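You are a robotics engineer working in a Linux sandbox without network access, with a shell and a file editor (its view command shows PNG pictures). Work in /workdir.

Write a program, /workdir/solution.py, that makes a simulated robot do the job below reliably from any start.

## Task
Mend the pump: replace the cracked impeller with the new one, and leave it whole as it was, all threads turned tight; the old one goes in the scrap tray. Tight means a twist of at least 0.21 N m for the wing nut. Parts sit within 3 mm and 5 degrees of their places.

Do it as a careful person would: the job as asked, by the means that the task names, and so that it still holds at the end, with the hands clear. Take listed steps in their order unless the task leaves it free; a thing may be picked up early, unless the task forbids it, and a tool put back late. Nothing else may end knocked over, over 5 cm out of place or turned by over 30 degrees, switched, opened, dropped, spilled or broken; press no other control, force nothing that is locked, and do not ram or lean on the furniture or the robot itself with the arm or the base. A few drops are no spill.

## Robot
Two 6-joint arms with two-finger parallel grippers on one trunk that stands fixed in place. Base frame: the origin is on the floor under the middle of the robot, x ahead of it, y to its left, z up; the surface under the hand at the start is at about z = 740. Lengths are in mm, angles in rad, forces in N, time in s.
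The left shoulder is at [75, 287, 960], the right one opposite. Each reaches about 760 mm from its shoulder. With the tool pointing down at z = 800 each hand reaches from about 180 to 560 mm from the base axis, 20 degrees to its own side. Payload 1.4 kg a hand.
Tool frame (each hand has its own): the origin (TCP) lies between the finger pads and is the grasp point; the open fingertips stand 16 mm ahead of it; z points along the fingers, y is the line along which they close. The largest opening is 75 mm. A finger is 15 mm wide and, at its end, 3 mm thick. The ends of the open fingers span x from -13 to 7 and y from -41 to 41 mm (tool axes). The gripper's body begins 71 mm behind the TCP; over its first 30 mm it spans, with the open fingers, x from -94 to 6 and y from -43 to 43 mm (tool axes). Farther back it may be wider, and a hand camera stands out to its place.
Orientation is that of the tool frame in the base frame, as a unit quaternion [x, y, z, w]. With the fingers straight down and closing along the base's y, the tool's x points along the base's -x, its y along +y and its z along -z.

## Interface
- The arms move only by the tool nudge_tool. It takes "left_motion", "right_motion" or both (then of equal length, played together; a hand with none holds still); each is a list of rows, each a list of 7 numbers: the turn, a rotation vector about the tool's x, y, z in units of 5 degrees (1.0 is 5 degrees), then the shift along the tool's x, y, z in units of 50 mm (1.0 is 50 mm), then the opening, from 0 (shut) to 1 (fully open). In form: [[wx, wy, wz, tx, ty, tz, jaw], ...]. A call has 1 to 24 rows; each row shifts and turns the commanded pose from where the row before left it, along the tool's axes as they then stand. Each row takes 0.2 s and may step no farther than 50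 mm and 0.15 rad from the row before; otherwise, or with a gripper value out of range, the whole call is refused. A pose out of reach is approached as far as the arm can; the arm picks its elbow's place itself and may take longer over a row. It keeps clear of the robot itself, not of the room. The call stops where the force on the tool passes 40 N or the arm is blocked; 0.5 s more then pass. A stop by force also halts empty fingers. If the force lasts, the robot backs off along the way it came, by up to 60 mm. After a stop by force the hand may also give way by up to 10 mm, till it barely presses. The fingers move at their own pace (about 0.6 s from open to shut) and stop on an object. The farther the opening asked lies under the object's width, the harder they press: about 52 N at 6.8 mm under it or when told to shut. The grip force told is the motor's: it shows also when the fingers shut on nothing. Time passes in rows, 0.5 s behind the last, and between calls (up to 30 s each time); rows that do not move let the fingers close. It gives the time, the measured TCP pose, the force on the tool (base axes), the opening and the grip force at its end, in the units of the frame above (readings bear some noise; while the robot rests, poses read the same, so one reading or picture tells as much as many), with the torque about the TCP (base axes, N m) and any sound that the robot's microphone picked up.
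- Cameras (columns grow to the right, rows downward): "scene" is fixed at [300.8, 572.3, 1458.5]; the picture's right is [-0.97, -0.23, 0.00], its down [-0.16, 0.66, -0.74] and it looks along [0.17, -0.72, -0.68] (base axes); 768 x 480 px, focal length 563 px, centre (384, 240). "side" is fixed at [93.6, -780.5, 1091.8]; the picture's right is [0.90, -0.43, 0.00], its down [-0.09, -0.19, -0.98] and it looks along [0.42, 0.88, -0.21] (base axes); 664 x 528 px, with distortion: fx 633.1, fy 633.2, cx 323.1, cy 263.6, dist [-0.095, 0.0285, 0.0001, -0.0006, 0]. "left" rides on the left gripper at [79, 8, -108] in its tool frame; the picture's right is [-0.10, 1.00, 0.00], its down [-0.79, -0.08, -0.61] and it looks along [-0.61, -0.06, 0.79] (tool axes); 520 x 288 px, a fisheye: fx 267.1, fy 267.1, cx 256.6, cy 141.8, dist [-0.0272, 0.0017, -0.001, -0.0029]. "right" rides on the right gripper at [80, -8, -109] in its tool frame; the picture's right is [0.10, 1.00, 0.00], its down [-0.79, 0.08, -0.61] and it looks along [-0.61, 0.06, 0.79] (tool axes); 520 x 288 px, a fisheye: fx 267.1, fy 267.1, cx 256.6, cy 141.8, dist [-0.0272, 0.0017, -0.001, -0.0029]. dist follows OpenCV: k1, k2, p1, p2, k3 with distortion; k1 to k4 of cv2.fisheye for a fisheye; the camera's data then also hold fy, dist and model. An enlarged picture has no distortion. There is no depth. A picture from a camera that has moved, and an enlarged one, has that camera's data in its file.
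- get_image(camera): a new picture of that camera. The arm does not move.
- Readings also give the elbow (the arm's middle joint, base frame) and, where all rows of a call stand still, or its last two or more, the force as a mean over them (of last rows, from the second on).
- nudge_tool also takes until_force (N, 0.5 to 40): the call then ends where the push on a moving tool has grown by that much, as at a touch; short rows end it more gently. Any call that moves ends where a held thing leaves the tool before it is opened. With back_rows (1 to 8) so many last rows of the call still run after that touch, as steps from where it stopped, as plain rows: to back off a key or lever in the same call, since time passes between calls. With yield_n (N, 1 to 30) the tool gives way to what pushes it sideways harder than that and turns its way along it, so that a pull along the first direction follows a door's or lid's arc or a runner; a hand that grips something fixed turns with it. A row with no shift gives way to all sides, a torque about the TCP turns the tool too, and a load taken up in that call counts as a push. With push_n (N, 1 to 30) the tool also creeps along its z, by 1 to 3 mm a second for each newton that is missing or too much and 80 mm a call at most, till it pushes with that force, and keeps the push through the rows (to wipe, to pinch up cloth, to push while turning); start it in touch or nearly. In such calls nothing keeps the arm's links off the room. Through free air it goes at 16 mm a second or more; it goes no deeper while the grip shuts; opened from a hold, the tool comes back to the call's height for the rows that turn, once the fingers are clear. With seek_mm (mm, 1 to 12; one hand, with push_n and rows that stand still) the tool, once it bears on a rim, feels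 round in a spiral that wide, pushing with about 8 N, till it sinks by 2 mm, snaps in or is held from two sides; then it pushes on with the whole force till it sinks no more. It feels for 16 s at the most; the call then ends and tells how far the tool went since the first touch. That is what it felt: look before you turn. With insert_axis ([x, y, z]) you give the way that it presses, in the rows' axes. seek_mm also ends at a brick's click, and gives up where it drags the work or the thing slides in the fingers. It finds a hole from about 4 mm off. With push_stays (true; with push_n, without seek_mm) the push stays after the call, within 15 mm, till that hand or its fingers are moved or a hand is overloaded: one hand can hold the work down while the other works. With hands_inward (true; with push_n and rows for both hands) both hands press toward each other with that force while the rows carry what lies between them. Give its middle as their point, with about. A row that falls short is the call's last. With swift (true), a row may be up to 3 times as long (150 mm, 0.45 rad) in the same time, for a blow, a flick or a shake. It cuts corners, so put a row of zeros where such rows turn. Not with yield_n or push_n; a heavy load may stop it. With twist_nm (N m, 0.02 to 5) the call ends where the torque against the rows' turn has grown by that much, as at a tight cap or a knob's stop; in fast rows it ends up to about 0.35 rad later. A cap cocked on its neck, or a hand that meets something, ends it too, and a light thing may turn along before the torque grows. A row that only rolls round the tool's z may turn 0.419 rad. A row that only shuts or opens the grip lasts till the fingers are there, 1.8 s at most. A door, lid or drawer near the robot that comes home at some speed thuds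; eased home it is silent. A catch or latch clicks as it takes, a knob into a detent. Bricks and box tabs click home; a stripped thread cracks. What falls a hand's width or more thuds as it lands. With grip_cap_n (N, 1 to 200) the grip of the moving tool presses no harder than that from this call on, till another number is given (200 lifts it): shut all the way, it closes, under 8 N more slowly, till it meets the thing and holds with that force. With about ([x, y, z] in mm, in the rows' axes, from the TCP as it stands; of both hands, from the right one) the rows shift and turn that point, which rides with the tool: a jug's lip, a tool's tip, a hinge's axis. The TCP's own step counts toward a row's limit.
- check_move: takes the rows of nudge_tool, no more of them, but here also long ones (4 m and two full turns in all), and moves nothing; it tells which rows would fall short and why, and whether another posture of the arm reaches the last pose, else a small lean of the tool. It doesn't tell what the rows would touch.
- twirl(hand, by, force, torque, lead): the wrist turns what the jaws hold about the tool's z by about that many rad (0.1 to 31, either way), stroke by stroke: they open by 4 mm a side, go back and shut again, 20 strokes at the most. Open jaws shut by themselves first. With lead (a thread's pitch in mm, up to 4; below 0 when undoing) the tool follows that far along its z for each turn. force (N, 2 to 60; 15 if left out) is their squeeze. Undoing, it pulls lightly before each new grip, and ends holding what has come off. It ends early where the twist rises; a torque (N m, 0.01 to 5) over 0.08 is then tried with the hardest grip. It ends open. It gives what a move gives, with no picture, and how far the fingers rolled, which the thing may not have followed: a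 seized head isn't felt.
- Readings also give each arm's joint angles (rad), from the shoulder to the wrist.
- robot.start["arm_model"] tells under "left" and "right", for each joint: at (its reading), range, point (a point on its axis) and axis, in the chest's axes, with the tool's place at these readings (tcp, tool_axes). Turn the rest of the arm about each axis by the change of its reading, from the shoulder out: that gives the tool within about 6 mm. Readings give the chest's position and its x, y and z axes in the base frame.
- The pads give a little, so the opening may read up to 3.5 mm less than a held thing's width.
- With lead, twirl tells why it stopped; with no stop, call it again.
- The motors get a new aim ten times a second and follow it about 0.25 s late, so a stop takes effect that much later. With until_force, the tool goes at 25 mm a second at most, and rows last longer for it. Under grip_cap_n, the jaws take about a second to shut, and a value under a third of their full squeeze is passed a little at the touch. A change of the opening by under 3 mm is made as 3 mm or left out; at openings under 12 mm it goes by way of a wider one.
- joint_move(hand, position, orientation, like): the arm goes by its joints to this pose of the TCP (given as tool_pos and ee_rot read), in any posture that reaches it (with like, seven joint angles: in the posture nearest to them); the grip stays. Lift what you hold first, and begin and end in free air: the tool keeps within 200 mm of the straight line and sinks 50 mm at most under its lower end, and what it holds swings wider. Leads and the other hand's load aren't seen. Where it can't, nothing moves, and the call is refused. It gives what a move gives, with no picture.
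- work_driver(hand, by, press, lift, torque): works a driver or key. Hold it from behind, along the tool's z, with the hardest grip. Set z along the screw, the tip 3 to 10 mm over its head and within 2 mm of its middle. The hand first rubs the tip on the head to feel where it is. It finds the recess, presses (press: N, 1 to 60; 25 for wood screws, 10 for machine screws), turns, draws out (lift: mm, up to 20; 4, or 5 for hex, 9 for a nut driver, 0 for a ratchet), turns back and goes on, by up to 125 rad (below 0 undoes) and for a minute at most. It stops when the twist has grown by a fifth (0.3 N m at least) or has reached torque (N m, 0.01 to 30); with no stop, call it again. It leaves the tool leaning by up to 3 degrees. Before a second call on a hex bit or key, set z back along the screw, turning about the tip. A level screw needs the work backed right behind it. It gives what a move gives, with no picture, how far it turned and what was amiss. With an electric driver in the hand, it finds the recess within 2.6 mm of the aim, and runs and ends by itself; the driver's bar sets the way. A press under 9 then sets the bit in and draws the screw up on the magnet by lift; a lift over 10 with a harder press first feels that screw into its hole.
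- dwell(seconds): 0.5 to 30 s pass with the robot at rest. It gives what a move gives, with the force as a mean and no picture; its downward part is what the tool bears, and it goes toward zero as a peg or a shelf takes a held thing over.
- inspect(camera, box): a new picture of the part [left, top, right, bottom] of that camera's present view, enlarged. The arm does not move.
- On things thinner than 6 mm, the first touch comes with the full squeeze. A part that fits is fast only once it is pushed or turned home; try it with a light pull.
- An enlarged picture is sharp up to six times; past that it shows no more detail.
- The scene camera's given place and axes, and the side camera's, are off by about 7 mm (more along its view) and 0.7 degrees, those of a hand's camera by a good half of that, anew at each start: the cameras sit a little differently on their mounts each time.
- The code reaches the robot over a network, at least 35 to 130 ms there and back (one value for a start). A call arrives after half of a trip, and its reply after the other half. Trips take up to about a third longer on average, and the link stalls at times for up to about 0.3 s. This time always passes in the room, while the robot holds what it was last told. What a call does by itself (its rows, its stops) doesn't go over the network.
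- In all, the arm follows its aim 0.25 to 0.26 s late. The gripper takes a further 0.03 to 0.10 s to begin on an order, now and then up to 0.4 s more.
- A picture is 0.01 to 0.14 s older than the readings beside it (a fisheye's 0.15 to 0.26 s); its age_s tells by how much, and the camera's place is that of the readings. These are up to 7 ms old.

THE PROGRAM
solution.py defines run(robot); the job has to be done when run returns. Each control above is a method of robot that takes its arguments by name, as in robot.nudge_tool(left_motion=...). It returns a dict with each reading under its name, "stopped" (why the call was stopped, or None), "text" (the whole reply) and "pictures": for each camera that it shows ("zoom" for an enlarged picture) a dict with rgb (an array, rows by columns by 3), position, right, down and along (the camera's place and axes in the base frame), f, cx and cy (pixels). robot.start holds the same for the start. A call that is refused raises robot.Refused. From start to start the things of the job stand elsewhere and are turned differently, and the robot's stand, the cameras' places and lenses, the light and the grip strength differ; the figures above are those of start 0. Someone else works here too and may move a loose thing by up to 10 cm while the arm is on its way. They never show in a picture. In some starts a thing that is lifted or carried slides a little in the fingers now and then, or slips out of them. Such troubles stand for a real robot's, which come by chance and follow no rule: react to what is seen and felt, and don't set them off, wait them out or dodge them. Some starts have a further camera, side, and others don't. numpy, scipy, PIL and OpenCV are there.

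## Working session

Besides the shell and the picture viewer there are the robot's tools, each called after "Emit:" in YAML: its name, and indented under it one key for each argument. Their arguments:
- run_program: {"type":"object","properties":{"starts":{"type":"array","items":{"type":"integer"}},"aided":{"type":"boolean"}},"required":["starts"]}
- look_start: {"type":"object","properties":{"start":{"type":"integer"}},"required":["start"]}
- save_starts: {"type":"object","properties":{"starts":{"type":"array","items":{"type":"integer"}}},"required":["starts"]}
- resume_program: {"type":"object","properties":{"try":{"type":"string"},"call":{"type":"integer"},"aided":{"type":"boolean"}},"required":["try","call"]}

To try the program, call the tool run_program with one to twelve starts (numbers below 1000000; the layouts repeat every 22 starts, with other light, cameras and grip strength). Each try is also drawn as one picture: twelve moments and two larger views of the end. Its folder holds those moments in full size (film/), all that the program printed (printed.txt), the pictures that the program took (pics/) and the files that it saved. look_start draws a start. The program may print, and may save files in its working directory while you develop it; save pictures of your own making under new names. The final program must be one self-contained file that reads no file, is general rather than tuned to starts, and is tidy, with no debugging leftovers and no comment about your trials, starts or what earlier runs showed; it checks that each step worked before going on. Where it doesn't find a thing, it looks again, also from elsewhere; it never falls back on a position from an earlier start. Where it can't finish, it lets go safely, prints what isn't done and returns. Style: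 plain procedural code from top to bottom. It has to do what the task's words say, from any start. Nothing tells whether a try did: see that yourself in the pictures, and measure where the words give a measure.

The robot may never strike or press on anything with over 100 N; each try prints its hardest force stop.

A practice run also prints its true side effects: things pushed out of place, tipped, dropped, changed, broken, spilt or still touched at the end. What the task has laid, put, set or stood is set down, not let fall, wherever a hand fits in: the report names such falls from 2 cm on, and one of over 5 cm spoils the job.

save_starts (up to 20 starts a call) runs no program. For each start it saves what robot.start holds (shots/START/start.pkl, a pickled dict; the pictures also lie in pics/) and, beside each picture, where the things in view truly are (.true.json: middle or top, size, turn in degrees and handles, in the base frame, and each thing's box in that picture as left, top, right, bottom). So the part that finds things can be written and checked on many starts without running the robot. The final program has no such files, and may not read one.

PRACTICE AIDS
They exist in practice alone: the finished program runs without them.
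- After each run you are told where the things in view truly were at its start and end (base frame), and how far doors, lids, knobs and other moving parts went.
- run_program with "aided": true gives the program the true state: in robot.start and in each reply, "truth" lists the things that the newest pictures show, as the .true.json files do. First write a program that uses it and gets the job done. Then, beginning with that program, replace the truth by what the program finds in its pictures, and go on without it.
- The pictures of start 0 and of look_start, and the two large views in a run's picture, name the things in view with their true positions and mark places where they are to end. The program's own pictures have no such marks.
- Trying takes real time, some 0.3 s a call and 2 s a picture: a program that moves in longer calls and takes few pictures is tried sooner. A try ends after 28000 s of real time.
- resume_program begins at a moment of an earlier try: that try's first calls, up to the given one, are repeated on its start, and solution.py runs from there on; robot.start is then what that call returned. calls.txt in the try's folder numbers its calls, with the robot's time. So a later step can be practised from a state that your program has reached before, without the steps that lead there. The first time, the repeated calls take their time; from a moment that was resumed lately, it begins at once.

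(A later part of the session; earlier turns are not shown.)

```bash
cd /workdir; cat src/c_vis.py src/d_parts.py src/e_look.py
```

```text
# ---------------------------------------------------------------- shapes and edges


def ring(radius, z, x=0, y=0, count=48, phase=0):
    angles = np.arange(count) * 2 * np.pi / count + phase
    return np.c_[x + radius * np.cos(angles), y + radius * np.sin(angles), np.full(count, z)]


def box(half_x, half_y, low, high, x=0, y=0):
    return np.array([[x + a * half_x, y + b * half_y, z] for a in (-1, 1) for b in (-1, 1) for z in (low, high)], float)


def solid(*corners, tracked=True, hides=True):
    """The convex body round these corners. Its edges are looked for if it is tracked."""
    points = np.vstack(corners).astype(float)
    hull = ConvexHull(points)
    planes = hull.equations
    edges = np.array([(face[k - 1], face[k - 2], i, other[k]) for i, (face, other) in enumerate(zip(hull.simplices, hull.neighbors))
                      for k in range(3) if other[k] > i and planes[i, :3] @ planes[other[k], :3] < 1 - 1e-7])
    return dict(starts=points[edges[:, 0]], ends=points[edges[:, 1]], near=planes[edges[:, 2]], far=planes[edges[:, 3]],
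                planes=np.unique(planes.round(6), axis=0), middle=points.mean(0),
                radius=np.linalg.norm(points - points.mean(0), axis=1).max(), tracked=tracked, hides=hides)


def placed(solids, pose):
    back = np.linalg.inv(pose)
    return [dict(body, **{key: apply(pose, body[key]) for key in ('starts', 'ends', 'middle')},
                 **{key: body[key] @ back for key in ('near', 'far', 'planes')}) for body in solids]


def hidden(solids, eye, points, margin=0.15):
    """Which of the points lie behind one of the solids."""
    behind = np.zeros(len(points), bool)
    rays = (points - eye) / np.linalg.norm(points - eye, axis=1)[:, None]
    for body in solids:
        way = body['middle'] - eye
        which = np.flatnonzero(~behind & (way @ way - (rays @ way) ** 2 < body['radius'] ** 2))
        if body['hides'] and len(which):
            planes = body['planes']
            a = planes[:, :3] @ eye + planes[:, 3] + margin
            b = points[which] @ planes[:, :3].T + planes[:, 3] + margin
            crossing = a / np.where(a == b, 1e-9, a - b)
            enters = np.where((a > 0) & (b <= 0), crossing, 0).max(1)
            leaves = np.where((a <= 0) & (b > 0), crossing, 1).min(1)
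            behind[which] = (enters < leaves) & ~((a > 0) & (b > 0)).any(1)
    return behind


def outline(solids, eye, spacing):
    """Points on the visible outlines and creases, spacing rad apart, and the edges' directions."""
    points, directions = [], []
    for body in solids:
        if body['tracked']:
            near, far = (body[key][:, :3] @ eye + body[key][:, 3] > 0 for key in ('near', 'far'))
            sharp = (body['near'][:, :3] * body['far'][:, :3]).sum(1) < 0.8
            shown = (near != far) | (near & far & sharp)
            starts, spans = body['starts'][shown], (body['ends'] - body['starts'])[shown]
            rays = starts + spans / 2 - eye
            lengths = np.linalg.norm(np.cross(spans, rays), axis=1) / (rays ** 2).sum(1) / spacing
            sums = np.r_[0, np.cumsum(lengths)]
            marks = np.arange(0.5, sums[-1])
            edge = np.searchsorted(sums, marks) - 1
            points.append(starts[edge] + spans[edge] * ((marks - sums[edge]) / lengths[edge])[:, None])
            directions.append(spans[edge] / np.linalg.norm(spans[edge], axis=1)[:, None])
    points, directions = np.vstack(points), np.vstack(directions)
    free = ~hidden(solids, eye, points)
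    return points[free], directions[free]


def project(picture, points):
    """Pixels of points given in the camera's frame."""
    radius = np.maximum(np.hypot(points[..., 0], points[..., 1]), 1e-9)
    if picture.get('model') == 'fisheye':
        angle = np.arctan2(radius, points[..., 2])
        scale = angle * np.polyval([*picture['dist'][::-1], 1], np.minimum(angle ** 2, 2)) / radius
    else:
        scale = 1 / np.maximum(points[..., 2], 1e-3)
    return np.stack([picture['cx'] - 0.5 + picture['f'] * points[..., 0] * scale,
                     picture['cy'] - 0.5 + picture.get('fy', picture['f']) * points[..., 1] * scale], -1)


def rays_of(picture, pixels):
    """Unit rays through pixels, in the camera's frame."""
    flat = (np.asarray(pixels, float) + 0.5 - [picture['cx'], picture['cy']]) / [picture['f'], picture.get('fy', picture['f'])]
    radius = np.maximum(np.linalg.norm(flat, axis=-1, keepdims=True), 1e-9)
    angle = np.arctan(radius)
    if picture.get('model') == 'fisheye':
        for _ in range(6):
            angle = radius / np.polyval([*picture['dist'][::-1], 1], angle ** 2)
    return np.concatenate([flat / radius * np.sin(angle), np.cos(angle)], -1)


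def in_view(picture, points):
    pixels = project(picture, points)
    inside = (points[..., 2] > 10) & (pixels > 4).all(-1) & (pixels < np.array(picture['rgb'].shape[1::-1]) - 5).all(-1)
    return pixels, inside


def slopes(picture, blur):
    """Gradients of brightness and of two colour contrasts along the columns and the rows."""
    if ('slopes', blur) not in picture:
        red, green, blue = np.sqrt(cv2.GaussianBlur(picture['rgb'].astype(np.float32), (0, 0), blur) + 8).transpose(2, 0, 1)
        layers = np.dstack([(red + green + blue) / 3, (red - blue) * 1.2, red + blue - 2 * green])
        picture['slopes', blur] = cv2.Sobel(layers, -1, 1, 0, scale=1 / 8), cv2.Sobel(layers, -1, 0, 1, scale=1 / 8)
    return picture['slopes', blur]


def model_edges(picture, solids, pose, others, spacing):
    """Edge points of solids at pose that the picture can show: points, pixels and normals."""
    camera = picture['pose']
    points, directions = outline(solids, apply(inv(pose), camera[:3, 3]), spacing / picture['f'])
    points, directions = apply(pose, points), directions @ pose[:3, :3].T
    pixels, inside = in_view(picture, apply(inv(camera), points))
    inside[inside] = ~hidden(others, camera[:3, 3], points[inside])
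    points, directions, pixels = points[inside], directions[inside], pixels[inside]
    along = project(picture, apply(inv(camera), points + 0.1 * directions)) - pixels
    return points, pixels, along[:, ::-1] * [1, -1] / np.maximum(np.linalg.norm(along, axis=1), 1e-9)[:, None]


def nearest_edges(picture, pixels, normals, reach, brighter=False):
    """Distance along each normal to the likeliest edge, and how clear that edge is (0 to 1)."""
    steps = np.arange(-reach, reach + 0.01, 0.5)
    columns, rows = (pixels.T[:, :, None] + normals.T[:, :, None] * steps).astype(np.float32)
    dx, dy = (cv2.remap(layer, columns, rows, cv2.INTER_CUBIC) for layer in slopes(picture, picture['blur']))
    nx, ny = normals.T[:, :, None, None]
    across, along = dx * nx + dy * ny, dx * ny - dy * nx
    if brighter:
        strength = clear = np.maximum(across[..., 0], 0)
        score = strength[:, 1:-1]
    else:
        strength = np.sqrt((across ** 2).sum(2))
        clear = np.sqrt(np.maximum(strength ** 2 - 4 * (along ** 2).sum(2), 0))
        score = (clear / (clear + 0.3) * np.exp(-0.5 * (steps / (0.6 * reach)) ** 2))[:, 1:-1]
    peak = (strength[:, 1:-1] > strength[:, :-2]) & (strength[:, 1:-1] >= strength[:, 2:])
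    i, j = np.arange(len(pixels)), (score * peak).argmax(1)
    before, top, after = strength[i, j], strength[i, j + 1], strength[i, j + 2]
    distance = steps[j + 1] + 0.5 * np.clip(0.5 * (before - after) / np.minimum(before - 2 * top + after, -1e-6), -0.5, 0.5)
    return distance, np.clip((clear[i, j + 1] * peak[i, j] - 0.06) / 0.25, 0, 1)


def edge_rates(picture, points, pixels, normals, origin):
    """Pixels that each edge point moves along its normal for a step of the body about origin."""
    back = inv(picture['pose'])
    rates = np.stack([((project(picture, apply(back, points + 0.01 * axis)) - pixels) * normals).sum(1) / 0.01 for axis in np.eye(3)], 1)
    return np.c_[rates, np.cross(points - origin, rates)]


def robust_step(rates, distances, weights, reach, stiffness, drift):
    step = np.zeros(6)
    for i in range(8):
        trust = weights / (1 + ((distances - rates @ step) / max(0.5 * reach * 0.75 ** i, 0.6)) ** 2) ** 2 / 6
        information = rates.T @ (rates * trust[:, None]) + stiffness
        step = np.linalg.solve(information, rates.T @ (trust * distances) - stiffness @ drift)
    return step, information


def fit(pictures, solids, pose, spread, others=(), reaches=(8, 6, 4, 3, 3), expected=None):
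    """Lay solids on the pictures' edges. spread: its columns are the steps by which pose may be off.
    Gives the pose, the share of edge points that were found, and the pose's covariance."""
    expected = pose if expected is None else expected
    stiffness = np.linalg.inv(spread @ spread.T)
    share, information = 0.0, stiffness
    for reach in reaches:
        found = []
        for picture in pictures:
            points, pixels, normals = model_edges(picture, solids, pose, [*others, *picture['hand']], 4)
            if len(points):
                found.append((edge_rates(picture, points, pixels, normals, pose[:3, 3]), *nearest_edges(picture, pixels, normals, reach)))
        if sum(len(rates) for rates, _, _ in found) < 12:
            return pose, 0.0, np.linalg.inv(stiffness)
        rates, distances, weights = (np.concatenate(column) for column in zip(*found))
        step, information = robust_step(rates, distances, weights, reach, stiffness, offset(pose, expected))
        pose = bump(pose, step)
        share = (weights * (abs(distances - rates @ step) < 1.2)).mean()
    return pose, share, np.linalg.inv(information)


def edge_maps(picture):
    """For each of 12 directions, how near each pixel is to an edge with that normal."""
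    if 'maps' not in picture:
        dx, dy = slopes(picture, 1.5)
        maps = []
        for angle in np.arange(12) * np.pi / 12:
            nx, ny = np.cos(angle), np.sin(angle)
            clear = np.sqrt(np.maximum(((dx * nx + dy * ny) ** 2 - 4 * (dx * ny - dy * nx) ** 2).sum(2), 0))
            maps.append(cv2.GaussianBlur((clear / (clear + 0.2)).astype(np.float32), (0, 0), 1.5))
        picture['maps'] = np.array(maps)
    return picture['maps']


def scores(picture, edges, origin, steps):
    """How well the edge points lie on the picture's edges after each of the steps about origin."""
    points, _, normals = edges
    direction = np.round(np.arctan2(normals[:, 1], normals[:, 0]) / np.pi * 12).astype(int) % 12
    moved = (points - origin) @ Rotation.from_rotvec(steps[:, 3:]).as_matrix().transpose(0, 2, 1) + origin + steps[:, None, :3]
    pixels, inside = in_view(picture, apply(inv(picture['pose']), moved))
    pixels = np.round(pixels * inside[..., None]).astype(int)
    return (edge_maps(picture)[direction, pixels[..., 1], pixels[..., 0]] * inside).mean(1)


def hunt(picture, solids, pose, spread, others=(), count=2500):
    """Random search for a pose near enough for fit to take over."""
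    edges = model_edges(picture, solids, pose, [*others, *picture['hand']], 7)
    if len(edges[0]) < 12:
        return pose
    edges = [column[::len(column) // 250 + 1] for column in edges]
    chance = np.random.default_rng(0)
    steps = np.r_[np.zeros((1, 6)), chance.normal(size=(count, 6)) @ spread.T]
    for i in range(7):
        best = steps[np.argsort(-scores(picture, edges, pose[:3, 3], steps))[:30]]
        steps = np.r_[best, np.repeat(best, 20, 0) + chance.normal(size=(600, 6)) @ spread.T * 0.3 * 0.7 ** i]
    return bump(pose, best[0])


# ---------------------------------------------------------------- the parts, in mm

MAT, SEAT = 752.0, 832.0  # heights of the board's mat and of the housing's top


def pipe(sign, *sections):
    return solid(*(ring(radius, sign * x, count=24)[:, [2, 0, 1]] + [0, 0, 815] for radius, x in sections))


def pump_body():
    parts = [solid(box(65, 85, MAT, 761)), solid(ring(39.8, 761), ring(39.8, 767.2)),
             solid(ring(21, 767.2), ring(21, 794.2)), solid(ring(38, 794.2), ring(38, SEAT)),
             mark(35.5, SEAT), mark(33.25, SEAT), mark(31.1, SEAT),
             solid(*(ring(radius, z, count=6, phase=np.pi / 2) for radius, z in ((5.83, 826), (5.83, 834.3), (4.65, 836.2))))]
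    for s in (-1, 1):
        parts += [pipe(s, (12.76, 30), (12.76, 47.2)), pipe(s, (9.8, 47.2), (9.8, 53.2)), pipe(s, (10.9, 53.2), (9.16, 67.4)),
                  solid(*(box(x, 0, 822.6, SEAT, y=s * y) for x, y in ((14.9, 34), (8.9, 61.9), (4, 67)))),
                  solid(*(ring(radius, z, 0, s * 58, 16) for radius, z in ((2.95, SEAT), (2.95, 848.4), (2, 850.3))))]
        parts += [solid(*(ring(4.6, z, s * 23.4, t * 23.4, 6) for z in (767.2, 772.4))) for t in (-1, 1)]
    return parts


def finger_shapes(gap):
    tip = [[x, y, 16] for x in (-6.4, 4.95) for y in (0, 2.95)] + [[4.81, y, 14] for y in (0, 3.37)]
    knee = [[4.99, 0.25, -10.94], [4.99, 7.71, -10.94], [-29.4, 0.25, -10.94], [-29.4, 2, -10.94]]
    root = [[5.28, 2.16, -35], [5.28, 17.54, -35], [-42.9, 2.16, -35], [-42.9, 4, -35]]
    return [solid((np.array(corners) + [0, gap / 2, 0]) * [1, s, 1]) for s in (-1, 1) for corners in (tip + knee, knee + root)]


def hand_shapes(gap):
    """Somewhat more than the gripper hides from its own camera."""
    tip, knee, root = box(7, 3.5, 17.5, 17.5, -0.5, 1.5), box(19, 5.5, -11, -11, -12, 4), box(52, 18, -60, -60, -42, 16)
    return [solid((np.r_[a, b] + [0, gap / 2, 0]) * [1, s, 1]) for s in (-1, 1) for a, b in ((tip, knee), (knee, root))] + \
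        [solid(box(52, 60, -130, -55, -42))]


def mark(radius, z, y=0, count=32, phase=0):
    """The rim of a hole or of a flat ring."""
    return solid(ring(radius, z - 0.1, 0, y, count, phase), ring(radius, z + 0.05, 0, y, count, phase), hides=False)


def impeller():
    vane = [solid(box(1.75, 6.5, 0, 29.1, y=19.5)), solid(ring(2.7, 0, 0, 25.9, 12), ring(2.7, 29.1, 0, 25.9, 12))]
    return [solid(ring(14.15, 0, count=24), ring(14.15, 29.1, count=24)), mark(6, 44, count=6, phase=np.pi / 2),
            solid(ring(10, 29.1, count=24), ring(10, 43.6, count=24), ring(9.55, 44, count=24)),
            *(body for k in range(6) for body in placed(vane, at(yaw=60 * k)))]


def tray():
    walls = [solid(box(*half, 0, 25, *(s * np.array(place)))) for s in (-1, 1) for half, place in (((2, 60), (48, 0)), ((50, 2), (0, 58)))]
    return walls + [solid(box(46, 56, 0, 4))]


BODY = pump_body()
WING = ((5.2, 2.1), (14.25, 7.45), (16, 12.8), (16, 19.15), (13.1, 21), (9.05, 19.1), (5.2, 8.6))

# A part's frame has its origin in the middle of its foot. symmetry: the turn after which it looks the same.
# It is gripped at the height grip_at, from one of the headings, with squeeze (N); the opening then lies within gaps.
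# On the pump, it touches shaft or studs at the height meets, and may be turned to and fro by wiggle to find them.
NUT = dict(solids=[solid(ring(7.55, 0, count=24), ring(7.55, 10.1, count=24)), mark(4.4, 10.1),
                   *(solid(*(box(1.8, 0, z, z, y=s * y) for y, z in WING)) for s in (-1, 1))],
           radius=17, height=21, symmetry=180, weight=0.1, grip_at=15.5, headings=(0, 180), gaps=(28, 34),
           squashes=(), meets=850.3, wiggle=0, push=6, pull=8, stops=(0, 3, 6, 14), rests_at=6)
COVER = dict(solids=[solid(*(ring(radius, z, 0, y) for z in (0, 4) for radius, y in ((38, 0), (9.86, 58), (9.86, -58)))),
                     solid(ring(15.37, 4), ring(15.37, 20.8), ring(13.2, 23)), mark(3.8, 4, 58), mark(3.8, 4, -58)],
             radius=68, height=23, symmetry=180, weight=2.7, grip_at=16, headings=range(0, 360, 30), gaps=(27, 33),
             squashes=(), meets=850.3, wiggle=1, push=6, pull=30, stops=(0, 6, 12, 18), rests_at=0)
IMPELLER = dict(solids=impeller(), radius=29, height=44, symmetry=60, weight=0.7, grip_at=43, headings=range(30, 390, 60),
                gaps=(9, 20), squashes=np.arange(0, 0.41, 0.02), meets=836.2, wiggle=3, push=30,
                pull=36, stops=(0, 7, 14, 21, 28, 34), rests_at=0)
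NUTS = ('left nut', 'right nut')
PARTS = {'left nut': dict(NUT, seat=at(0, 58, 836)), 'right nut': dict(NUT, seat=at(0, -58, 836)),
         'cover': dict(COVER, seat=at(z=SEAT)), 'old impeller': dict(IMPELLER, seat=at(z=802)),
         'new impeller': dict(IMPELLER, seat=at(z=802)), 'tray': dict(solids=tray(), radius=78, height=25, symmetry=180)}

# ---------------------------------------------------------------- looking

SURE = 0.45  # the share of a thing's edges that must be found in a picture


def aim_picture(picture):
    """Give a hand's picture the camera's pose and the hand's shapes, by the present error model."""
    hand = picture['of']
    tool = tool_pose(hand, picture['q'])
    picture['pose'] = tool @ ARM[hand]['mount']
    picture['hand'] = placed(hand_shapes(picture['gap']), tool)
    return picture


def snap(hand, window=None):
    arm = ARM[hand]
    if window is None:
        picture = dict(JOB['robot'].get_image(camera=hand)['pictures'][hand], blur=0.8)
    else:
        picture = dict(JOB['robot'].inspect(camera=hand, box=[int(edge) for edge in window])['pictures']['zoom'], blur=1.0)
    q = inverse(hand, camera_frame(picture) @ inv(arm['told_mount']), arm['q'])
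    picture.update(of=hand, q=q, gap=arm['gap'])
    return aim_picture(picture)


def zoom(hand, point, radius):
    """An enlarged picture of what lies within radius of a point."""
    lens = JOB['robot'].start['pictures'][hand]
    seen = apply(inv(tool_pose(hand) @ ARM[hand]['mount']), point)
    half = int(np.clip(lens['f'] * radius / np.linalg.norm(seen), 35, 130))
    column, row = np.clip(project(lens, seen), half, np.array(lens['rgb'].shape[1::-1]) - half).astype(int)
    return snap(hand, [column - half, row - half, column + half, row + half])


def calibrate(hand):
    """Find where the hand's camera truly sits, from the dark fingers' outlines at three openings."""
    arm = ARM[hand]
    move(hand, inv(JOB['stand']) @ at(330, SIDE[hand] * 250, 900) @ pointing(0, 0))
    pictures = []
    for gap, window in ((15, (200, 50, 320, 170)), (38, (200, 50, 320, 170)), (75, (170, 20, 350, 200))):
        jaws(hand, gap, 5)
        pictures.append(snap(hand, window))
    shift = np.eye(4)
    for reach in (40, 30, 20, 12, 8, 6, 4, 3, 3):
        found = []
        for picture in pictures:
            picture['pose'] = arm['told_mount']
            shapes, eye = placed(finger_shapes(picture['gap']), shift), picture['pose'][:3, 3]
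            points, pixels, normals = model_edges(picture, shapes, np.eye(4), [], 4)
            before, after = (hidden(shapes, eye, apply(picture['pose'], 400 * rays_of(picture, pixels + s * normals)), 0) for s in (-1.5, 1.5))
            keep = (before != after) & (apply(inv(shift), points)[:, 2] > -33)
            points, pixels, normals = points[keep], pixels[keep], (normals * np.where(before, 1, -1)[:, None])[keep]
            found.append((edge_rates(picture, points, pixels, normals, eye), *nearest_edges(picture, pixels, normals, reach, True)))
        rates, distances, weights = (np.concatenate(column) for column in zip(*found))
        step, _ = robust_step(rates, distances, weights, reach, np.diag([3.0 ** -2] * 3 + [0.005 ** -2] * 3), offset(shift @ at(*eye), at(*eye)))
        shift = bump(at(*eye), step) @ inv(at(*eye)) @ shift
    arm['mount'] = inv(shift) @ arm['told_mount']
    move(hand, at(z=70) @ tool_pose(hand))


def held_pose(hand):
    return tool_pose(hand) @ ARM[hand]['grasp']


def held_shapes(hand):
    """The held part in its own frame, as far as the fingers squash it."""
    arm = ARM[hand]
    across = arm['grasp'][1, :3]
    return placed(PARTS[arm['holds']]['solids'], frame(np.eye(3) - arm['squash'] * np.outer(across, across)))


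def part_shapes(names):
    return [body for name in names if name in PLACE for body in placed(PARTS[name]['solids'], PLACE[name])] + \
        [body for hand in HANDS if ARM[hand]['holds'] in names for body in placed(held_shapes(hand), held_pose(hand))]


def all_but(*names):
    return BODY + part_shapes([name for name in PARTS if name not in names])


def seated(name, within=3.0):
    """Whether a part is known to be at its place on the pump."""
    return name in PLACE and np.linalg.norm(offset(PLACE[name], PARTS[name]['seat'])[:3]) < within and tilt_of(PLACE[name]) < 4


def over_seat(name, pose, margin=0.0):
    """Whether a part at pose is down on its shaft or studs, or within margin of touching them."""
    return 'seat' in PARTS[name] and np.linalg.norm(offset(pose, PARTS[name]['seat'])[:2]) < 8 and pose[2, 3] < PARTS[name]['meets'] + margin


def on_pump(name):
    return name in PLACE and over_seat(name, PLACE[name], 3)


def bearings(pictures, doubt, guess=np.eye(4)):
    """Fit the pump to a hand's pictures and learn from it where the tool truly is. Tells whether that worked."""
    hand, q = pictures[0]['of'], pictures[0]['q']
    pivot, fixed = at(z=SEAT), ['cover'] if seated('cover', 1.5) else []
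    shapes, others = placed(BODY + part_shapes(fixed), inv(pivot)), part_shapes([name for name in PARTS if name not in fixed])
    spread = np.diag([1, 1, 1, 0.005, 0.005, 0.005]) * doubt
    pose = hunt(pictures[0], shapes, guess @ pivot, spread, others, int(400 * doubt))
    pose, share, _ = fit(pictures[:1], shapes, pose, 2.5 * spread, others, (5, 4, 3), guess @ pivot)
    if share < SURE:
        return False
    pose, _, covariance = fit(pictures, shapes, pose, 2.5 * spread, others, (8, 6, 4, 3), guess @ pivot)
    tool = pivot @ inv(pose) @ tool_pose(hand, q)
    carry = lever(tool[:3, 3] - pivot[:3, 3])
    learn(hand, q, tool, carry @ covariance @ carry.T)
    for picture in pictures:
        aim_picture(picture)
    return True


def look(hand, name, pose):
    """An enlarged picture of a part at pose, after taking bearings from the pump."""
    part = PARTS[name]
    pictures = [snap(hand), zoom(hand, apply(pose, [0, 0, part['height'] / 2]), 1.1 * part['radius'] + 14)]
    if not bearings(pictures, 2.5) and np.hypot(*pose[:2, 3]) < 80 and not bearings(pictures, 8):
        raise Trouble('the pump is not where it was')
    return pictures[1]


def match(picture, solids, pose, spread, others):
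    """The pose near the expected one at which solids fit the picture best, and the share of their edges found."""
    fits = [fit([picture], solids, start, spread, others, expected=pose) for start in (pose, hunt(picture, solids, pose, spread, others, 1500))]
    return max(fits, key=lambda found: found[1])[:2]


def spot(hand, name, spread=(3, 3, 1.5, 0.01, 0.01, 0.1)):
    """Look at a part where it is thought to be and correct its place. Tells whether it is there."""
    picture = look(hand, name, PLACE[name])
    pose, share = match(picture, PARTS[name]['solids'], PLACE[name], np.diag(spread), all_but(name))
    if share > SURE:
        PLACE[name] = pose
    return share > SURE


def examine(hand):
    """Measure how the held part sits in the fingers. Tells whether that worked."""
    arm = ARM[hand]
    name = arm['holds']
    picture = look(hand, name, held_pose(hand))
    tool, others = tool_pose(hand, picture['q']), all_but(name)
    expected = tool @ arm['grasp']
    axes = lever(expected[:3, 3] - tool[:3, 3]) @ np.kron(np.eye(2), tool[:3, :3])
    for slid in (1, 3):
        spread, found = axes @ np.diag([2 * slid, 0.7, 2 * slid, 0.02, 0.06 * slid, 0.04]), []
        for arm['squash'] in (arm['squash'], *PARTS[name]['squashes']):
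            found.append((*match(picture, held_shapes(hand), expected, spread, others), arm['squash']))
            if found[0][1] > 0.6:
                break
        pose, share, arm['squash'] = max(found, key=lambda fitted: fitted[1])
        if share > SURE:
            arm['grasp'] = inv(tool) @ pose
            return True
    return False
```

```bash
cd /workdir; cat src/f_plan.py src/g_handle.py
```

```text
# ---------------------------------------------------------------- planning

OVER_ALL = 870.0  # a height that clears the whole pump
GRIPPER = np.r_[np.mgrid[-94:7:20, -43:44:17.2, -101:-70:30].reshape(3, -1).T, np.mgrid[40:101:15, -28:29:14, -128:-87:20].reshape(3, -1).T]


def grip_on(name, heading, lean):
    """The tool's pose in the frame of an upright part."""
    return at(z=PARTS[name]['grip_at']) @ pointing(heading, lean) @ at(2, 0, -7)


def opening_for(name):
    return PARTS[name]['gaps'][1] + 12


def raised(pose, height):
    return at(z=max(height - pose[2, 3], 0)) @ pose


def posture(hand, tool):
    """The joint angles for a tool pose with the elbow up, or None."""
    heading = heading_to(hand, tool)
    roll = wrap(yaw_of(tool) - heading)
    swivel, wrist = SIDE[hand] * np.radians([-heading - yaw_of(JOB['stand']), roll])
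    return joints_for(hand, tool, np.array([swivel, 0.7, 1.2, 1.0, 1.57, wrist])) if abs(roll) < 135 else None


def edge_points(solids, count):
    return np.vstack([np.linspace(body['starts'], body['ends'], count).reshape(-1, 3) for body in solids])


def clearance(points, solids):
    """How far the points stay from the mat and from the solids, up to 30 mm."""
    least = min(points[:, 2].min() - MAT, 30)
    for body in solids:
        near = points[((points - body['middle']) ** 2).sum(1) < (body['radius'] + 30) ** 2]
        if len(near):
            least = min(least, (near @ body['planes'][:, :3].T + body['planes'][:, 3]).max(1).min())
    return least


def ease(hand, tool, name, obstacles):
    """How well a hand can work on a part at this tool pose and lift it from there; below 0 it can't."""
    free = min(room(hand, posture(hand, tool)), 0.3)
    if free > 0:
        free = min(free, room(hand, posture(hand, raised(tool, OVER_ALL + PARTS[name]['height'] + 10))))
    if free > 0:
        fingers = apply(tool, edge_points(finger_shapes(opening_for(name)), 4))
        free = min(free, (clearance(fingers, obstacles) + 2) / 10, (clearance(apply(tool, GRIPPER), obstacles) - 10) / 60)
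    return free - 0.06


def best_way(name, targets, hands=HANDS):
    """The hand and the grip with which a part is best taken and brought to one of the targets, or None."""
    obstacles, ways = all_but(name), []
    for hand in hands:
        for heading in PARTS[name]['headings']:
            for lean in (15, 5, 25, 35):
                grip = grip_on(name, heading, lean)
                first = ease(hand, PLACE[name] @ grip, name, obstacles)
                both = min(first, max(ease(hand, target @ grip, name, obstacles) for target in targets)) if first > 0 else first
                if both > 0:
                    twist = abs(wrap(yaw_of(PLACE[name] @ grip) - heading_to(hand, PLACE[name])))
                    ways.append((both - 0.005 * abs(lean - 15) - 0.0003 * twist, hand, grip))
    return max(ways, key=lambda way: way[0])[1:] if ways else None


def alike(name, pose):
    """The poses in which a part is as good as at pose."""
    return [pose @ at(yaw=yaw) for yaw in range(0, 360, PARTS[name]['symmetry'])]


def best_target(hand, targets):
    """The one of the targets to which the hand brings what it holds most easily."""
    name, grip = ARM[hand]['holds'], inv(ARM[hand]['grasp'])
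    obstacles = all_but(name)
    eases = [ease(hand, target @ grip, name, obstacles) for target in targets]
    if max(eases) < -0.02:
        raise Trouble('the %s cannot be brought there as it is held' % name)
    turns = [abs(wrap(yaw_of(target) - yaw_of(held_pose(hand)))) for target in targets]
    return targets[np.argmax(np.array(eases) - 0.0001 * np.array(turns))]


def travel(hand, goal, gap=None):
    """Go up, across and down to goal, no higher than the things on the way call for."""
    arm, start = ARM[hand], tool_pose(hand)
    first, last = (heading_to(hand, pose) + wrap(yaw_of(pose) - heading_to(hand, pose)) for pose in (start, goal))
    middle = bump(start, np.r_[(goal[:3, 3] - start[:3, 3]) / 2, 0, 0, np.radians(last - first) / 2])
    points = np.r_[GRIPPER, edge_points(finger_shapes(max(arm['gap'], gap or 0)), 3)]
    if arm['holds']:
        points = np.r_[points, apply(arm['grasp'], edge_points(held_shapes(hand), 1)[::3])]
    obstacles = all_but(arm['holds'])
    for height in np.arange(min(start[2, 3], goal[2, 3]), 1000, 8):
        corners = [raised(pose, height) for pose in (start, middle, goal)]
        across = [corners[0], *line(*corners[:2]), *line(*corners[1:])]
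        if all(apply(pose, points)[:, 2].min() > MAT + 48 and clearance(apply(pose, points), obstacles) > 14 for pose in across):
            break
    if follow(hand, line(start, corners[0], 20) + across):
        raise Trouble('something is in the %s hand\'s way' % hand)
    settle(hand)
    move(hand, goal, gap)


def rest(hand):
    """Take a hand up and back to its own side."""
    goal = inv(JOB['stand']) @ at(260, SIDE[hand] * 370, 990) @ pointing(0, 0)
    if np.linalg.norm(offset(goal, tool_pose(hand))[:3]) > 60:
        travel(hand, goal)


def make_way(hand):
    rest(other_than(hand))


def nearest_hand(place):
    return min(HANDS, key=lambda hand: np.linalg.norm(place[:2] - shoulder(hand)))


def other_than(hand):
    return HANDS[1 - HANDS.index(hand)]


# ---------------------------------------------------------------- handling


def grip_point(name):
    return np.array([0, 0, PARTS[name]['grip_at']])


def pinch(hand, name):
    """Shut the fingers on a part and check that it is between them."""
    narrow, wide = PARTS[name]['gaps']
    jaws(hand, 0, 1)
    if not narrow < ARM[hand]['gap'] < wide:
        jaws(hand, 0, 4)
    if not narrow < ARM[hand]['gap'] < wide:
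        raise Trouble('the fingers did not close on the %s' % name)


def hold(hand, name):
    """Note that a pinched part now goes with the hand."""
    grasp = inv(tool_pose(hand)) @ PLACE.pop(name)
    grasp[1, 3] -= apply(grasp, grip_point(name))[1]
    ARM[hand].update(holds=name, grasp=grasp, squash=0.0, load=PARTS[name]['weight'])


def let_go(hand):
    """Ease off, open the fingers and lift the hand clear of the part."""
    arm = ARM[hand]
    arm['load'] = 0.0
    play(hand, [aim_for(hand, arm['q'])] * 3)
    jaws(hand, opening_for(release(hand)), 1)
    move(hand, at(z=40) @ tool_pose(hand), stride=12)


def reach_for(hand, name, grip):
    """Bring the open fingers round a part, with looks at it from ever closer by."""
    make_way(hand)
    travel(hand, at(z=55) @ PLACE[name] @ grip, opening_for(name))
    for height in (24, 10):
        if not spot(hand, name):
            raise Trouble('the %s is not where it was' % name)
        move(hand, at(z=height) @ PLACE[name] @ grip, stride=8)
    for _ in range(5):
        move(hand, PLACE[name] @ grip, stride=4)
        if abs(offset(PLACE[name] @ grip, tool_pose(hand))[:3]).max() < 1.7:
            break


def carry_to(hand, pose, stride=25.0):
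    move(hand, pose @ inv(ARM[hand]['grasp']), stride=stride)


def bear_to(hand, poses, press=0.0):
    """Lead the held part through poses at which it may be in touch with something."""
    return follow(hand, [pose @ inv(ARM[hand]['grasp']) for pose in poses], press=press)


def height_of(hand):
    return held_pose(hand)[2, 3]


def set_down(hand, pose):
    """Lower the held part till it stands at pose, and let go of it."""
    carry_to(hand, at(z=14) @ pose, 10)
    bear_to(hand, line(held_pose(hand), at(z=-7) @ pose, 4))
    if height_of(hand) > pose[2, 3] + 4:
        bear_to(hand, [at(z=-2) @ pose], 3)
    if height_of(hand) > pose[2, 3] + 5:
        raise Trouble('something is in the way of the %s' % ARM[hand]['holds'])
    let_go(hand)


def push_on(hand, seat, most):
    """Push the held part down as far as it goes, with a slight wiggle and no more force than it takes."""
    part = PARTS[ARM[hand]['holds']]
    force = 2
    while force <= most:
        before = height_of(hand)
        below = raised(seat, before - 4)
        wiggle = [at(np.cos(a), np.sin(a)) @ below @ at(yaw=part['wiggle'] * np.sin(a)) for a in np.arange(6) * np.pi / 3]
        if bear_to(hand, (wiggle if before > part['meets'] - 4 and force < 12 else []) + [below], force):
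            return
        went = before - height_of(hand)
        if went < 3 and height_of(hand) < seat[2, 3] - 0.15 * force:
            most = min(most, force + 4)
        force += 4 if went < 3 else -2 if went > 10 and force > 2 else 0
    bear_to(hand, [raised(seat, height_of(hand) + 0.25 * most - 2)] * 2, 1)


def miss_of(hand, meeting):
    """How far the held part is off its shaft or studs, seen from above. While it rests on them its height is known."""
    foot, eye = held_pose(hand)[:3, 3], (tool_pose(hand) @ ARM[hand]['mount'])[:3, 3]
    if abs(foot[2] - meeting[2, 3]) < 2.5:
        foot = foot + (foot - eye) * np.clip(meeting[2, 3] - foot[2], -1, 1.5) / (foot[2] - eye[2])
    return foot[:2] - meeting[:2, 3]


def enter(hand, seat):
    """Put the held part on its shaft or studs: touch down, see how far off it is, and touch down nearer."""
    arm, name = ARM[hand], ARM[hand]['holds']
    meeting, push = raised(seat, PARTS[name]['meets']), PARTS[name]['push']
    travel(hand, at(z=28) @ meeting @ inv(arm['grasp']))
    if not examine(hand):
        raise Trouble('the %s does not sit in the fingers as it should' % name)
    carry_to(hand, at(z=18) @ meeting, 5)
    shift = np.zeros(2)
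    for aside in [(0, 0)] * 5 + [*ring(1.5, 0, count=6)[:, :2]] + [(0, 0)] * 3:
        carry_to(hand, at(z=9) @ meeting, 5)
        bear_to(hand, [at(*(shift + aside), z) @ meeting for z in np.linspace(7, -7, 7)])
        if not examine(hand):
            raise Trouble('the %s does not sit in the fingers as it should' % name)
        miss = miss_of(hand, meeting) - aside
        if np.linalg.norm(miss) < 2.2 or height_of(hand) < meeting[2, 3] - 4:
            push_on(hand, at(*aside) @ seat, 6)
            if push > 6 and (height_of(hand) < meeting[2, 3] - 4 or np.linalg.norm(miss) < 1):
                push_on(hand, at(*aside) @ seat, push)
            if height_of(hand) < meeting[2, 3] - 5:
                return
        shift -= 0.8 * miss
    raise Trouble('the %s does not go on' % name)


def pull_off(hand):
    """Draw the held part straight up off its shaft or studs, with no more force than it takes. Tells whether it came."""
    part = PARTS[ARM[hand]['holds']]
    seat = at(*part['seat'][:3, 3], yaw_of(held_pose(hand)))
    force = 2
    while height_of(hand) < part['meets'] + 2 + 0.3 * force:
        before = height_of(hand)
        if force > part['pull'] or bear_to(hand, [raised(seat, before + rise) for rise in (3, 6)], -force):
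            bear_to(hand, [raised(seat, height_of(hand) - 0.25 * force)] * 2)
            return False
        went = height_of(hand) - before
        force += 3 if went < 3 else -2 if went > 8 and force > 2 else 0
    return True
```

```bash
cd /workdir; cat src/h_find.py src/i_job.py
```

```text
# ---------------------------------------------------------------- finding

CELL = 3.0
GRID = np.mgrid[-450:451:CELL, -450:451:CELL].transpose(1, 2, 0)
AROUND = ((0, 0), (-110, 0), (110, 0), (0, 210), (0, -210), (-110, 210), (-110, -210), (110, 210), (110, -210))


def plan_view(picture, others):
    """Cell by cell, where a picture shows the bare mat, and where it shows something unknown on it."""
    points = np.dstack([GRID, np.full(GRID.shape[:2], MAT)])
    eye = picture['pose'][:3, 3]
    pixels, shown = in_view(picture, apply(inv(picture['pose']), points))
    shown &= np.linalg.norm(points - eye, axis=2) < 2.2 * (eye[2] - MAT)
    shown[shown] = ~hidden([*others, *picture['hand']], eye, points[shown])
    red, _, blue = np.log(cv2.GaussianBlur(picture['rgb'].astype(np.float32), (0, 0), 1.5) + 10).transpose(2, 0, 1)
    strength = np.sqrt(sum((layer ** 2).sum(2) for layer in slopes(picture, 1.0)))
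    warmth, edges = (cv2.remap(layer, pixels.astype(np.float32), None, cv2.INTER_LINEAR) for layer in (red - blue, strength))
    plain = ndimage.binary_erosion(shown & (edges < 0.3) & (abs(warmth) < 0.6))
    patches, _ = ndimage.label(plain)
    bare = plain & (patches == np.bincount(patches[plain], minlength=1).argmax())
    board = np.zeros(bare.shape, np.uint8)
    if bare.any():
        cv2.fillConvexPoly(board, cv2.convexHull(cv2.findNonZero(bare.astype(np.uint8))), 1)
    return bare, ndimage.binary_erosion(shown & (board > 0), iterations=2) & ~ndimage.binary_dilation(bare)


def islands(picture, part, others):
    """The places where a picture shows something about as large as a part on the mat, the clearest first."""
    unknown = plan_view(picture, others)[1].astype(np.float32)
    inner, outer = (cv2.GaussianBlur(unknown, (0, 0), width * part['radius'] / CELL) for width in (0.5, 1.2))
    excess = inner - 0.8 * outer
    peaks = (excess == cv2.dilate(excess, np.ones((9, 9)))) & (excess > 0.1)
    eye = picture['pose'][:3, 3]
    return (GRID[peaks] + (eye[:2] - GRID[peaks]) * 0.35 * part['height'] / (eye[2] - MAT))[np.argsort(-excess[peaks])][:4]


def recognise(picture, part, poses, slack, others, doubt=1):
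    """The best fit of a part within about slack of one of the poses, however turned, and the share of its edges found."""
    rough, fine = np.diag([slack, slack, 2, 0.01, 0.01, 0.17]), np.diag([3, 3, 1, 0.005, 0.005, 0.05]) * doubt
    starts = [hunt(picture, part['solids'], bump(pose, np.radians([0, 0, 0, 0, 0, yaw])), rough, others)
              for pose in poses for yaw in range(0, part['symmetry'], 30)]
    return max((fit([picture], part['solids'], start, fine, others, (6, 4, 3, 3))[:2] for start in starts), key=lambda found: found[1])


def lookout(hand, place):
    """A picture from where the hand's camera sees a place on the mat well clear of the fingers."""
    ahead = at(*shoulder(hand), 965, heading_to(hand, at(*place)))
    distance = np.linalg.norm(place - shoulder(hand))
    out = np.clip(distance - 110, 230, 410)
    make_way(hand)
    travel(hand, ahead @ at(out) @ pointing(0, np.clip(np.degrees(np.arctan2(distance - out + 100, 300)) - 19, -10, 30)), 75)
    return snap(hand)


def anchor(pose):
    """Move the pump's frame to where the pump was seen."""
    shift = at(*pose[:2, 3], 0, wrap(yaw_of(pose), 180))
    JOB['stand'] = JOB['stand'] @ shift
    JOB['bare'] = np.zeros(GRID.shape[:2], bool)
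    for name in PLACE:
        if not on_pump(name):
            PLACE[name] = inv(shift) @ PLACE[name]


def find_pump(hand):
    """Look for the pump till the hand has its bearings from it."""
    pump = dict(solids=placed(BODY + part_shapes(['cover'] if seated('cover') else []), at(z=-MAT)), radius=95, height=100, symmetry=180)
    for place in AROUND:
        picture = lookout(hand, np.array(place))
        fits = [recognise(picture, pump, [at(*island, MAT)], 26, [], 6) for island in [(0, 0), *islands(picture, pump, [])]]
        pose, share = max(fits, key=lambda found: found[1])
        if share > 0.38:
            if 'bare' not in JOB or ARM[hand]['sightings'] and np.linalg.norm(offset(pose, at(z=MAT))[[0, 1, 5]] * [1, 1, 100]) > 8:
                before = JOB['stand']
                anchor(pose)
                pose = inv(JOB['stand']) @ before @ pose
            pose = at(*pose[:3, 3]) @ at(yaw=wrap(yaw_of(pose), 180))
            if bearings([aim_picture(picture), zoom(hand, apply(pose, [0, 0, 55]), 110)], 8, pose @ at(z=-MAT)):
                return
    raise Trouble('the pump is nowhere to be seen')


def scan(hand, place, names):
    """Look over the mat round a place: note where it is bare, and where those of the named parts are that are missing."""
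    picture = lookout(hand, place)
    bearings([picture], 4)
    for name in names:
        part = PARTS[name]
        for island in [] if name in PLACE else islands(picture, part, all_but(name)):
            close = zoom(hand, [*island, MAT + part['height'] / 2], 1.4 * part['radius'] + 20)
            pose, share = recognise(close, part, [at(*island, MAT)], 0.25 * part['radius'] + 2, all_but(name))
            if share > SURE:
                PLACE[name] = pose
                break
    JOB['bare'] |= plan_view(picture, all_but())[0]


def find_on_pump(hand, name):
    """Tells whether a part is on its shaft or studs, and notes how it sits there."""
    part = PARTS[name]
    poses = [at(z=rise) @ part['seat'] for rise in part['stops']]
    pose, share = recognise(look(hand, name, poses[len(poses) // 2]), part, poses, 1.5, all_but(name))
    if share > SURE:
        PLACE[name] = pose
    return share > SURE


def find(name):
    """Look for a part from ever more places round where it was last seen."""
    last = PLACE.pop(name, np.eye(4))[:2, 3]
    for step in AROUND:
        hand = nearest_hand(last + step)
        scan(hand, np.clip(last + step, (-130, -330), (130, 330)), [name])
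        if name in PLACE or name != 'tray' and not any(step) and np.hypot(*last) < 100 and find_on_pump(hand, name):
            return
    raise Trouble('the %s is nowhere to be seen' % name)


def survey():
    """Take bearings with both hands, map the mat and find the new impeller and the tray."""
    for hand in HANDS:
        find_pump(hand)
        own_side = JOB['stand'][:2, :2].T @ [0, SIDE[hand] * 200]
        for place in (np.zeros(2), own_side):
            scan(hand, place, ['tray', 'new impeller'])
    for name in ('tray', 'new impeller'):
        if name not in PLACE:
            find(name)


# ---------------------------------------------------------------- moving parts about


def parking(hand, helper=None):
    """A pose on the bare mat for the held part, within easy reach of the hand and of the helper, if any."""
    name, grip = ARM[hand]['holds'], inv(ARM[hand]['grasp'])
    radius, obstacles = PARTS[name]['radius'], all_but(name)
    places, margins = GRID[::5, ::5], ndimage.distance_transform_edt(JOB['bare'])[::5, ::5] * CELL - radius
    for other, pose in PLACE.items():
        margins = np.minimum(margins, np.linalg.norm(places - pose[:2, 3], axis=2) - PARTS[other]['radius'] - radius - 20)
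    costs = np.linalg.norm(places - held_pose(hand)[:2, 3], axis=2) + 0.5 * np.linalg.norm(places - shoulder(hand), axis=2) - 6 * np.minimum(margins, 15)
    places = places[margins > -4][np.argsort(costs[margins > -4])]
    for wanted in (0.15, 0.06, 0.0):
        for place in places:
            pose = at(*place, MAT, heading_to(hand, at(*place)) - yaw_of(grip))
            tools = [(hand, pose @ grip)] + [(helper, at(*place, MAT) @ grip_on(name, heading_to(helper, pose), 20)) for _ in range(bool(helper))]
            if all(ease(one, tool, name, obstacles) > wanted for one, tool in tools):
                return pose
    raise Trouble('there is no free place for the %s' % name)


def park(hand, helper=None):
    """Set the held part down on the mat."""
    name, pose = ARM[hand]['holds'], parking(hand, helper)
    travel(hand, at(z=30) @ pose @ inv(ARM[hand]['grasp']))
    examine(hand)
    set_down(hand, pose)
    if not spot(hand, name):
        raise Trouble('the %s does not stand where it was put' % name)


def fetch(name, targets):
    """Pick up a part so that it can be brought to one of the targets; where no hand can do both, pass it on by way of the mat."""
    for _ in range(3):
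        way = best_way(name, targets)
        hand, grip = way or best_way(name, [PLACE[name]]) or (None, None)
        if hand is None:
            break
        reach_for(hand, name, grip)
        engaged = on_pump(name)
        pinch(hand, name)
        hold(hand, name)
        if engaged and not pull_off(hand):
            raise Trouble('the %s does not come off' % name)
        if way:
            return hand
        park(hand, nearest_hand(targets[0][:3, 3]))
    raise Trouble('the %s is out of reach' % name)


# ---------------------------------------------------------------- the wing nuts

PITCH = 1.0
TWIST = 0.35  # N m as the motors read it: well over what is asked, whatever their friction adds
ON_STUD = (0.7, 0.7, 1.5, 0.01, 0.01, 0.08)


def at_nut(hand, name, angle):
    """The tool's pose on a nut at its present height, turned by angle from the arm's own heading."""
    seat = PARTS[name]['seat']
    return raised(seat, PLACE[name][2, 3]) @ grip_on(name, heading_to(hand, seat) + angle, 13)


def angle_at(hand, name, pose):
    return wrap(yaw_of(pose) - heading_to(hand, PARTS[name]['seat']))


def come_to_nut(name):
    """Bring the open fingers round a nut on its stud. Gives the hand."""
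    hand = nearest_hand(PARTS[name]['seat'][:3, 3])
    make_way(hand)
    travel(hand, at(z=45) @ at_nut(hand, name, 0), opening_for(name))
    if not find_on_pump(hand, name):
        raise Trouble('the %s is not on its stud' % name)
    for height in (22, 8, 0):
        move(hand, at(z=height) @ at_nut(hand, name, 0), stride=8)
    return hand


def turn_to(hand, name, angle, press=0.0):
    """Turn the tool round a nut's stud, briskly if it has far to go."""
    start = angle_at(hand, name, tool_pose(hand))
    count = int(max(np.ceil(abs(angle - start) / 23), 2))
    follow(hand, [at_nut(hand, name, step) for step in np.linspace(start, angle, count + 1)[1:]], press=press, swift=count > 2)


def regrip(hand, name, way, behind=0):
    """Take a nut by its wing tips for a stroke (way 1 undoes it, -1 does it up); a grip from behind bears more twist."""
    jaws(hand, opening_for(name), 1)
    for again in range(3):
        angle = wrap(angle_at(hand, name, PLACE[name]) + way * 10, 180) - way * (10 + behind)
        if again and abs(angle - angle_at(hand, name, tool_pose(hand))) < 3:
            break
        turn_to(hand, name, angle)
        if not spot(hand, name, ON_STUD) and not find_on_pump(hand, name):
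            raise Trouble('the %s is not on its stud' % name)
    for _ in range(3):
        if np.linalg.norm(offset(at_nut(hand, name, angle), tool_pose(hand))[:3]) > 2.5:
            move(hand, at_nut(hand, name, angle), stride=4)
    pinch(hand, name)
    return angle


def stroke(hand, name, angle, end, press=0.0):
    """Turn the pinched nut from angle to end."""
    PLACE[name] = bump(PLACE[name], np.r_[0, 0, PITCH * (end - angle) / 360, 0, 0, np.radians(end - angle)])
    turn_to(hand, name, end, press)
    return end


def unscrew(name):
    """Undo a nut and lift it off. Gives the hand that holds it."""
    hand = come_to_nut(name)
    free_at = PARTS[name]['seat'][2, 3] + PARTS[name]['rests_at']
    for count in range(24):
        angle = regrip(hand, name, 1, 0 if count else 6)
        if not count:
            angle = stroke(hand, name, angle, min(angle + 25, 90))
        elif PLACE[name][2, 3] > free_at - 0.4 or count > 14:
            angle = stroke(hand, name, angle, 0)
            hold(hand, name)
            before = held_pose(hand)
            if pull_off(hand):
                return hand
            PLACE[release(hand)] = before
        stroke(hand, name, angle, 90)
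    raise Trouble('the %s does not come off' % name)


def tighten(hand, name, angle):
    """Turn the pinched nut on in small steps, feeling the twist. Tells whether it is tight before the stroke ends."""
    arm = ARM[hand]
    gap, twists = arm['gap'], [0.0, 0.0]
    while angle > -92 and np.mean(twists[-2:]) < TWIST and abs(arm['gap'] - gap) < 1.3 and twists[-1] > max(twists) - 0.15:
        angle = stroke(hand, name, angle, max(angle - (12 if max(twists[-2:]) < 0.12 else 3), -92))
        twists.append(arm['torque'][2] + np.cross(tool_pose(hand)[:3, 3] - PLACE[name][:3, 3], arm['force'])[2] / 1000)
    play(hand, [aim_for(hand, arm['q'])] * 2)
    return np.mean(twists[-2:]) >= TWIST


def do_up(name):
    """Run a nut down its stud and turn it tight."""
    hand, seat, tight = come_to_nut(name), PARTS[name]['seat'][2, 3], False
    for _ in range(28):
        near = PLACE[name][2, 3] < seat + 1.1
        angle = regrip(hand, name, -1, 7 if near else 0)
        if near or PLACE[name][2, 3] < seat + 1.1:
            tight = tighten(hand, name, angle)
        else:
            stroke(hand, name, angle, -90, 3 if PLACE[name][2, 3] > seat + PARTS[name]['rests_at'] - 0.8 else 0)
        if tight:
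            break
    jaws(hand, opening_for(name), 1)
    turn_to(hand, name, 0)
    move(hand, at(z=25) @ tool_pose(hand), stride=12)
    if not (tight and find_on_pump(hand, name) and seated(name, 2)):
        raise Trouble('the %s is not tight on the cover' % name)


# ---------------------------------------------------------------- the job


def take_off(name):
    """Take a nut or the cover off the pump and stand it on the mat."""
    if on_pump(name):
        park(unscrew(name) if name in NUTS else fetch(name, [PLACE[name]]))


def in_tray(name):
    x, y, z = apply(inv(PLACE['tray']), PLACE[name][:3, 3])
    return abs(x) < 40 and abs(y) < 50 and z < 40


def scrap(name):
    """Stand a part in the tray."""
    if not in_tray(name):
        hand = fetch(name, [PLACE['tray'] @ at(z=4, yaw=yaw) for yaw in range(0, 360, 30)])
        target = best_target(hand, [PLACE['tray'] @ at(z=4, yaw=yaw) for yaw in range(0, 360, 30)])
        turned = inv(PLACE['tray']) @ target
        travel(hand, at(z=60) @ target @ inv(ARM[hand]['grasp']))
        if not spot(hand, 'tray'):
            raise Trouble('the tray is not where it was')
        examine(hand)
        set_down(hand, PLACE['tray'] @ turned)
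        if not (spot(hand, name) and spot(hand, 'tray') and in_tray(name)):
            raise Trouble('the %s is not in the tray' % name)


def is_on(name):
    """Whether a part is as far down on its shaft or studs as it goes without being turned."""
    return on_pump(name) and PLACE[name][2, 3] < PARTS[name]['seat'][2, 3] + PARTS[name]['rests_at'] + 1.8 and tilt_of(PLACE[name]) < 6


def put_on(name):
    """Put a part on its shaft or studs."""
    if not is_on(name):
        seat = PARTS[name]['seat']
        seats = [seat @ at(yaw=yaw) for yaw in range(0, 360, 20)] if name in NUTS else alike(name, seat)
        hand = fetch(name, seats)
        seat = best_target(hand, seats)
        enter(hand, seat)
        let_go(hand)
        PLACE[name] = at(z=PARTS[name]['rests_at']) @ seat
        if not (spot(hand, name, (1, 1, 3, 0.02, 0.02, 0.05)) and is_on(name)):
            raise Trouble('the %s has not gone home' % name)


def screw_on(name):
    put_on(name)
    do_up(name)


def free_hands():
    """Set down or leave in place whatever is held, and take the open hands up."""
    for hand in HANDS:
        arm = ARM[hand]
        if arm['holds'] and not over_seat(arm['holds'], held_pose(hand), -4):
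            try:
                park(hand)
            except Trouble as trouble:
                print(trouble)
        if arm['holds']:
            let_go(hand)
        elif tool_pose(hand)[2, 3] < 900:
            play(hand, [aim_for(hand, arm['q'])] * 2)
            jaws(hand, max(arm['gap'], 45), 1)
            move(hand, at(z=40) @ tool_pose(hand), stride=12)


def attempt(step, name):
    """Do a step; after a mishap, free the hands, see how things stand and try again."""
    for _ in range(5):
        try:
            return step(name)
        except Trouble as trouble:
            print('%s; trying again' % trouble)
        free_hands()
        survey()
        for sought in ['tray'] * (step is scrap) + [name]:
            find(sought)
    return step(name)


STEPS = [(take_off, 'left nut', 'take off the left nut'), (take_off, 'right nut', 'take off the right nut'),
         (take_off, 'cover', 'lift off the cover'), (scrap, 'old impeller', 'put the old impeller in the tray'),
         (put_on, 'new impeller', 'fit the new impeller'), (put_on, 'cover', 'put the cover back'),
         (screw_on, 'left nut', 'tighten the left nut'), (screw_on, 'right nut', 'tighten the right nut')]


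def run(robot):
    set_up(robot)
    PLACE.clear()
    PLACE.update({name: PARTS[name]['seat'] for name in (*NUTS, 'cover', 'old impeller')})
    done = 0
    try:
        for hand in HANDS:
            calibrate(hand)
        survey()
        for step, name, _ in STEPS:
            attempt(step, name)
            done += 1
    except (Trouble, robot.Refused) as trouble:
        print('Stopped: %s. Not done: %s.' % (trouble, ', '.join(words for _, _, words in STEPS[done:])))
    try:
        free_hands()
        for hand in HANDS:
            rest(hand)
    except (Trouble, robot.Refused) as trouble:
        print('The hands could not be taken back: %s.' % trouble)
```

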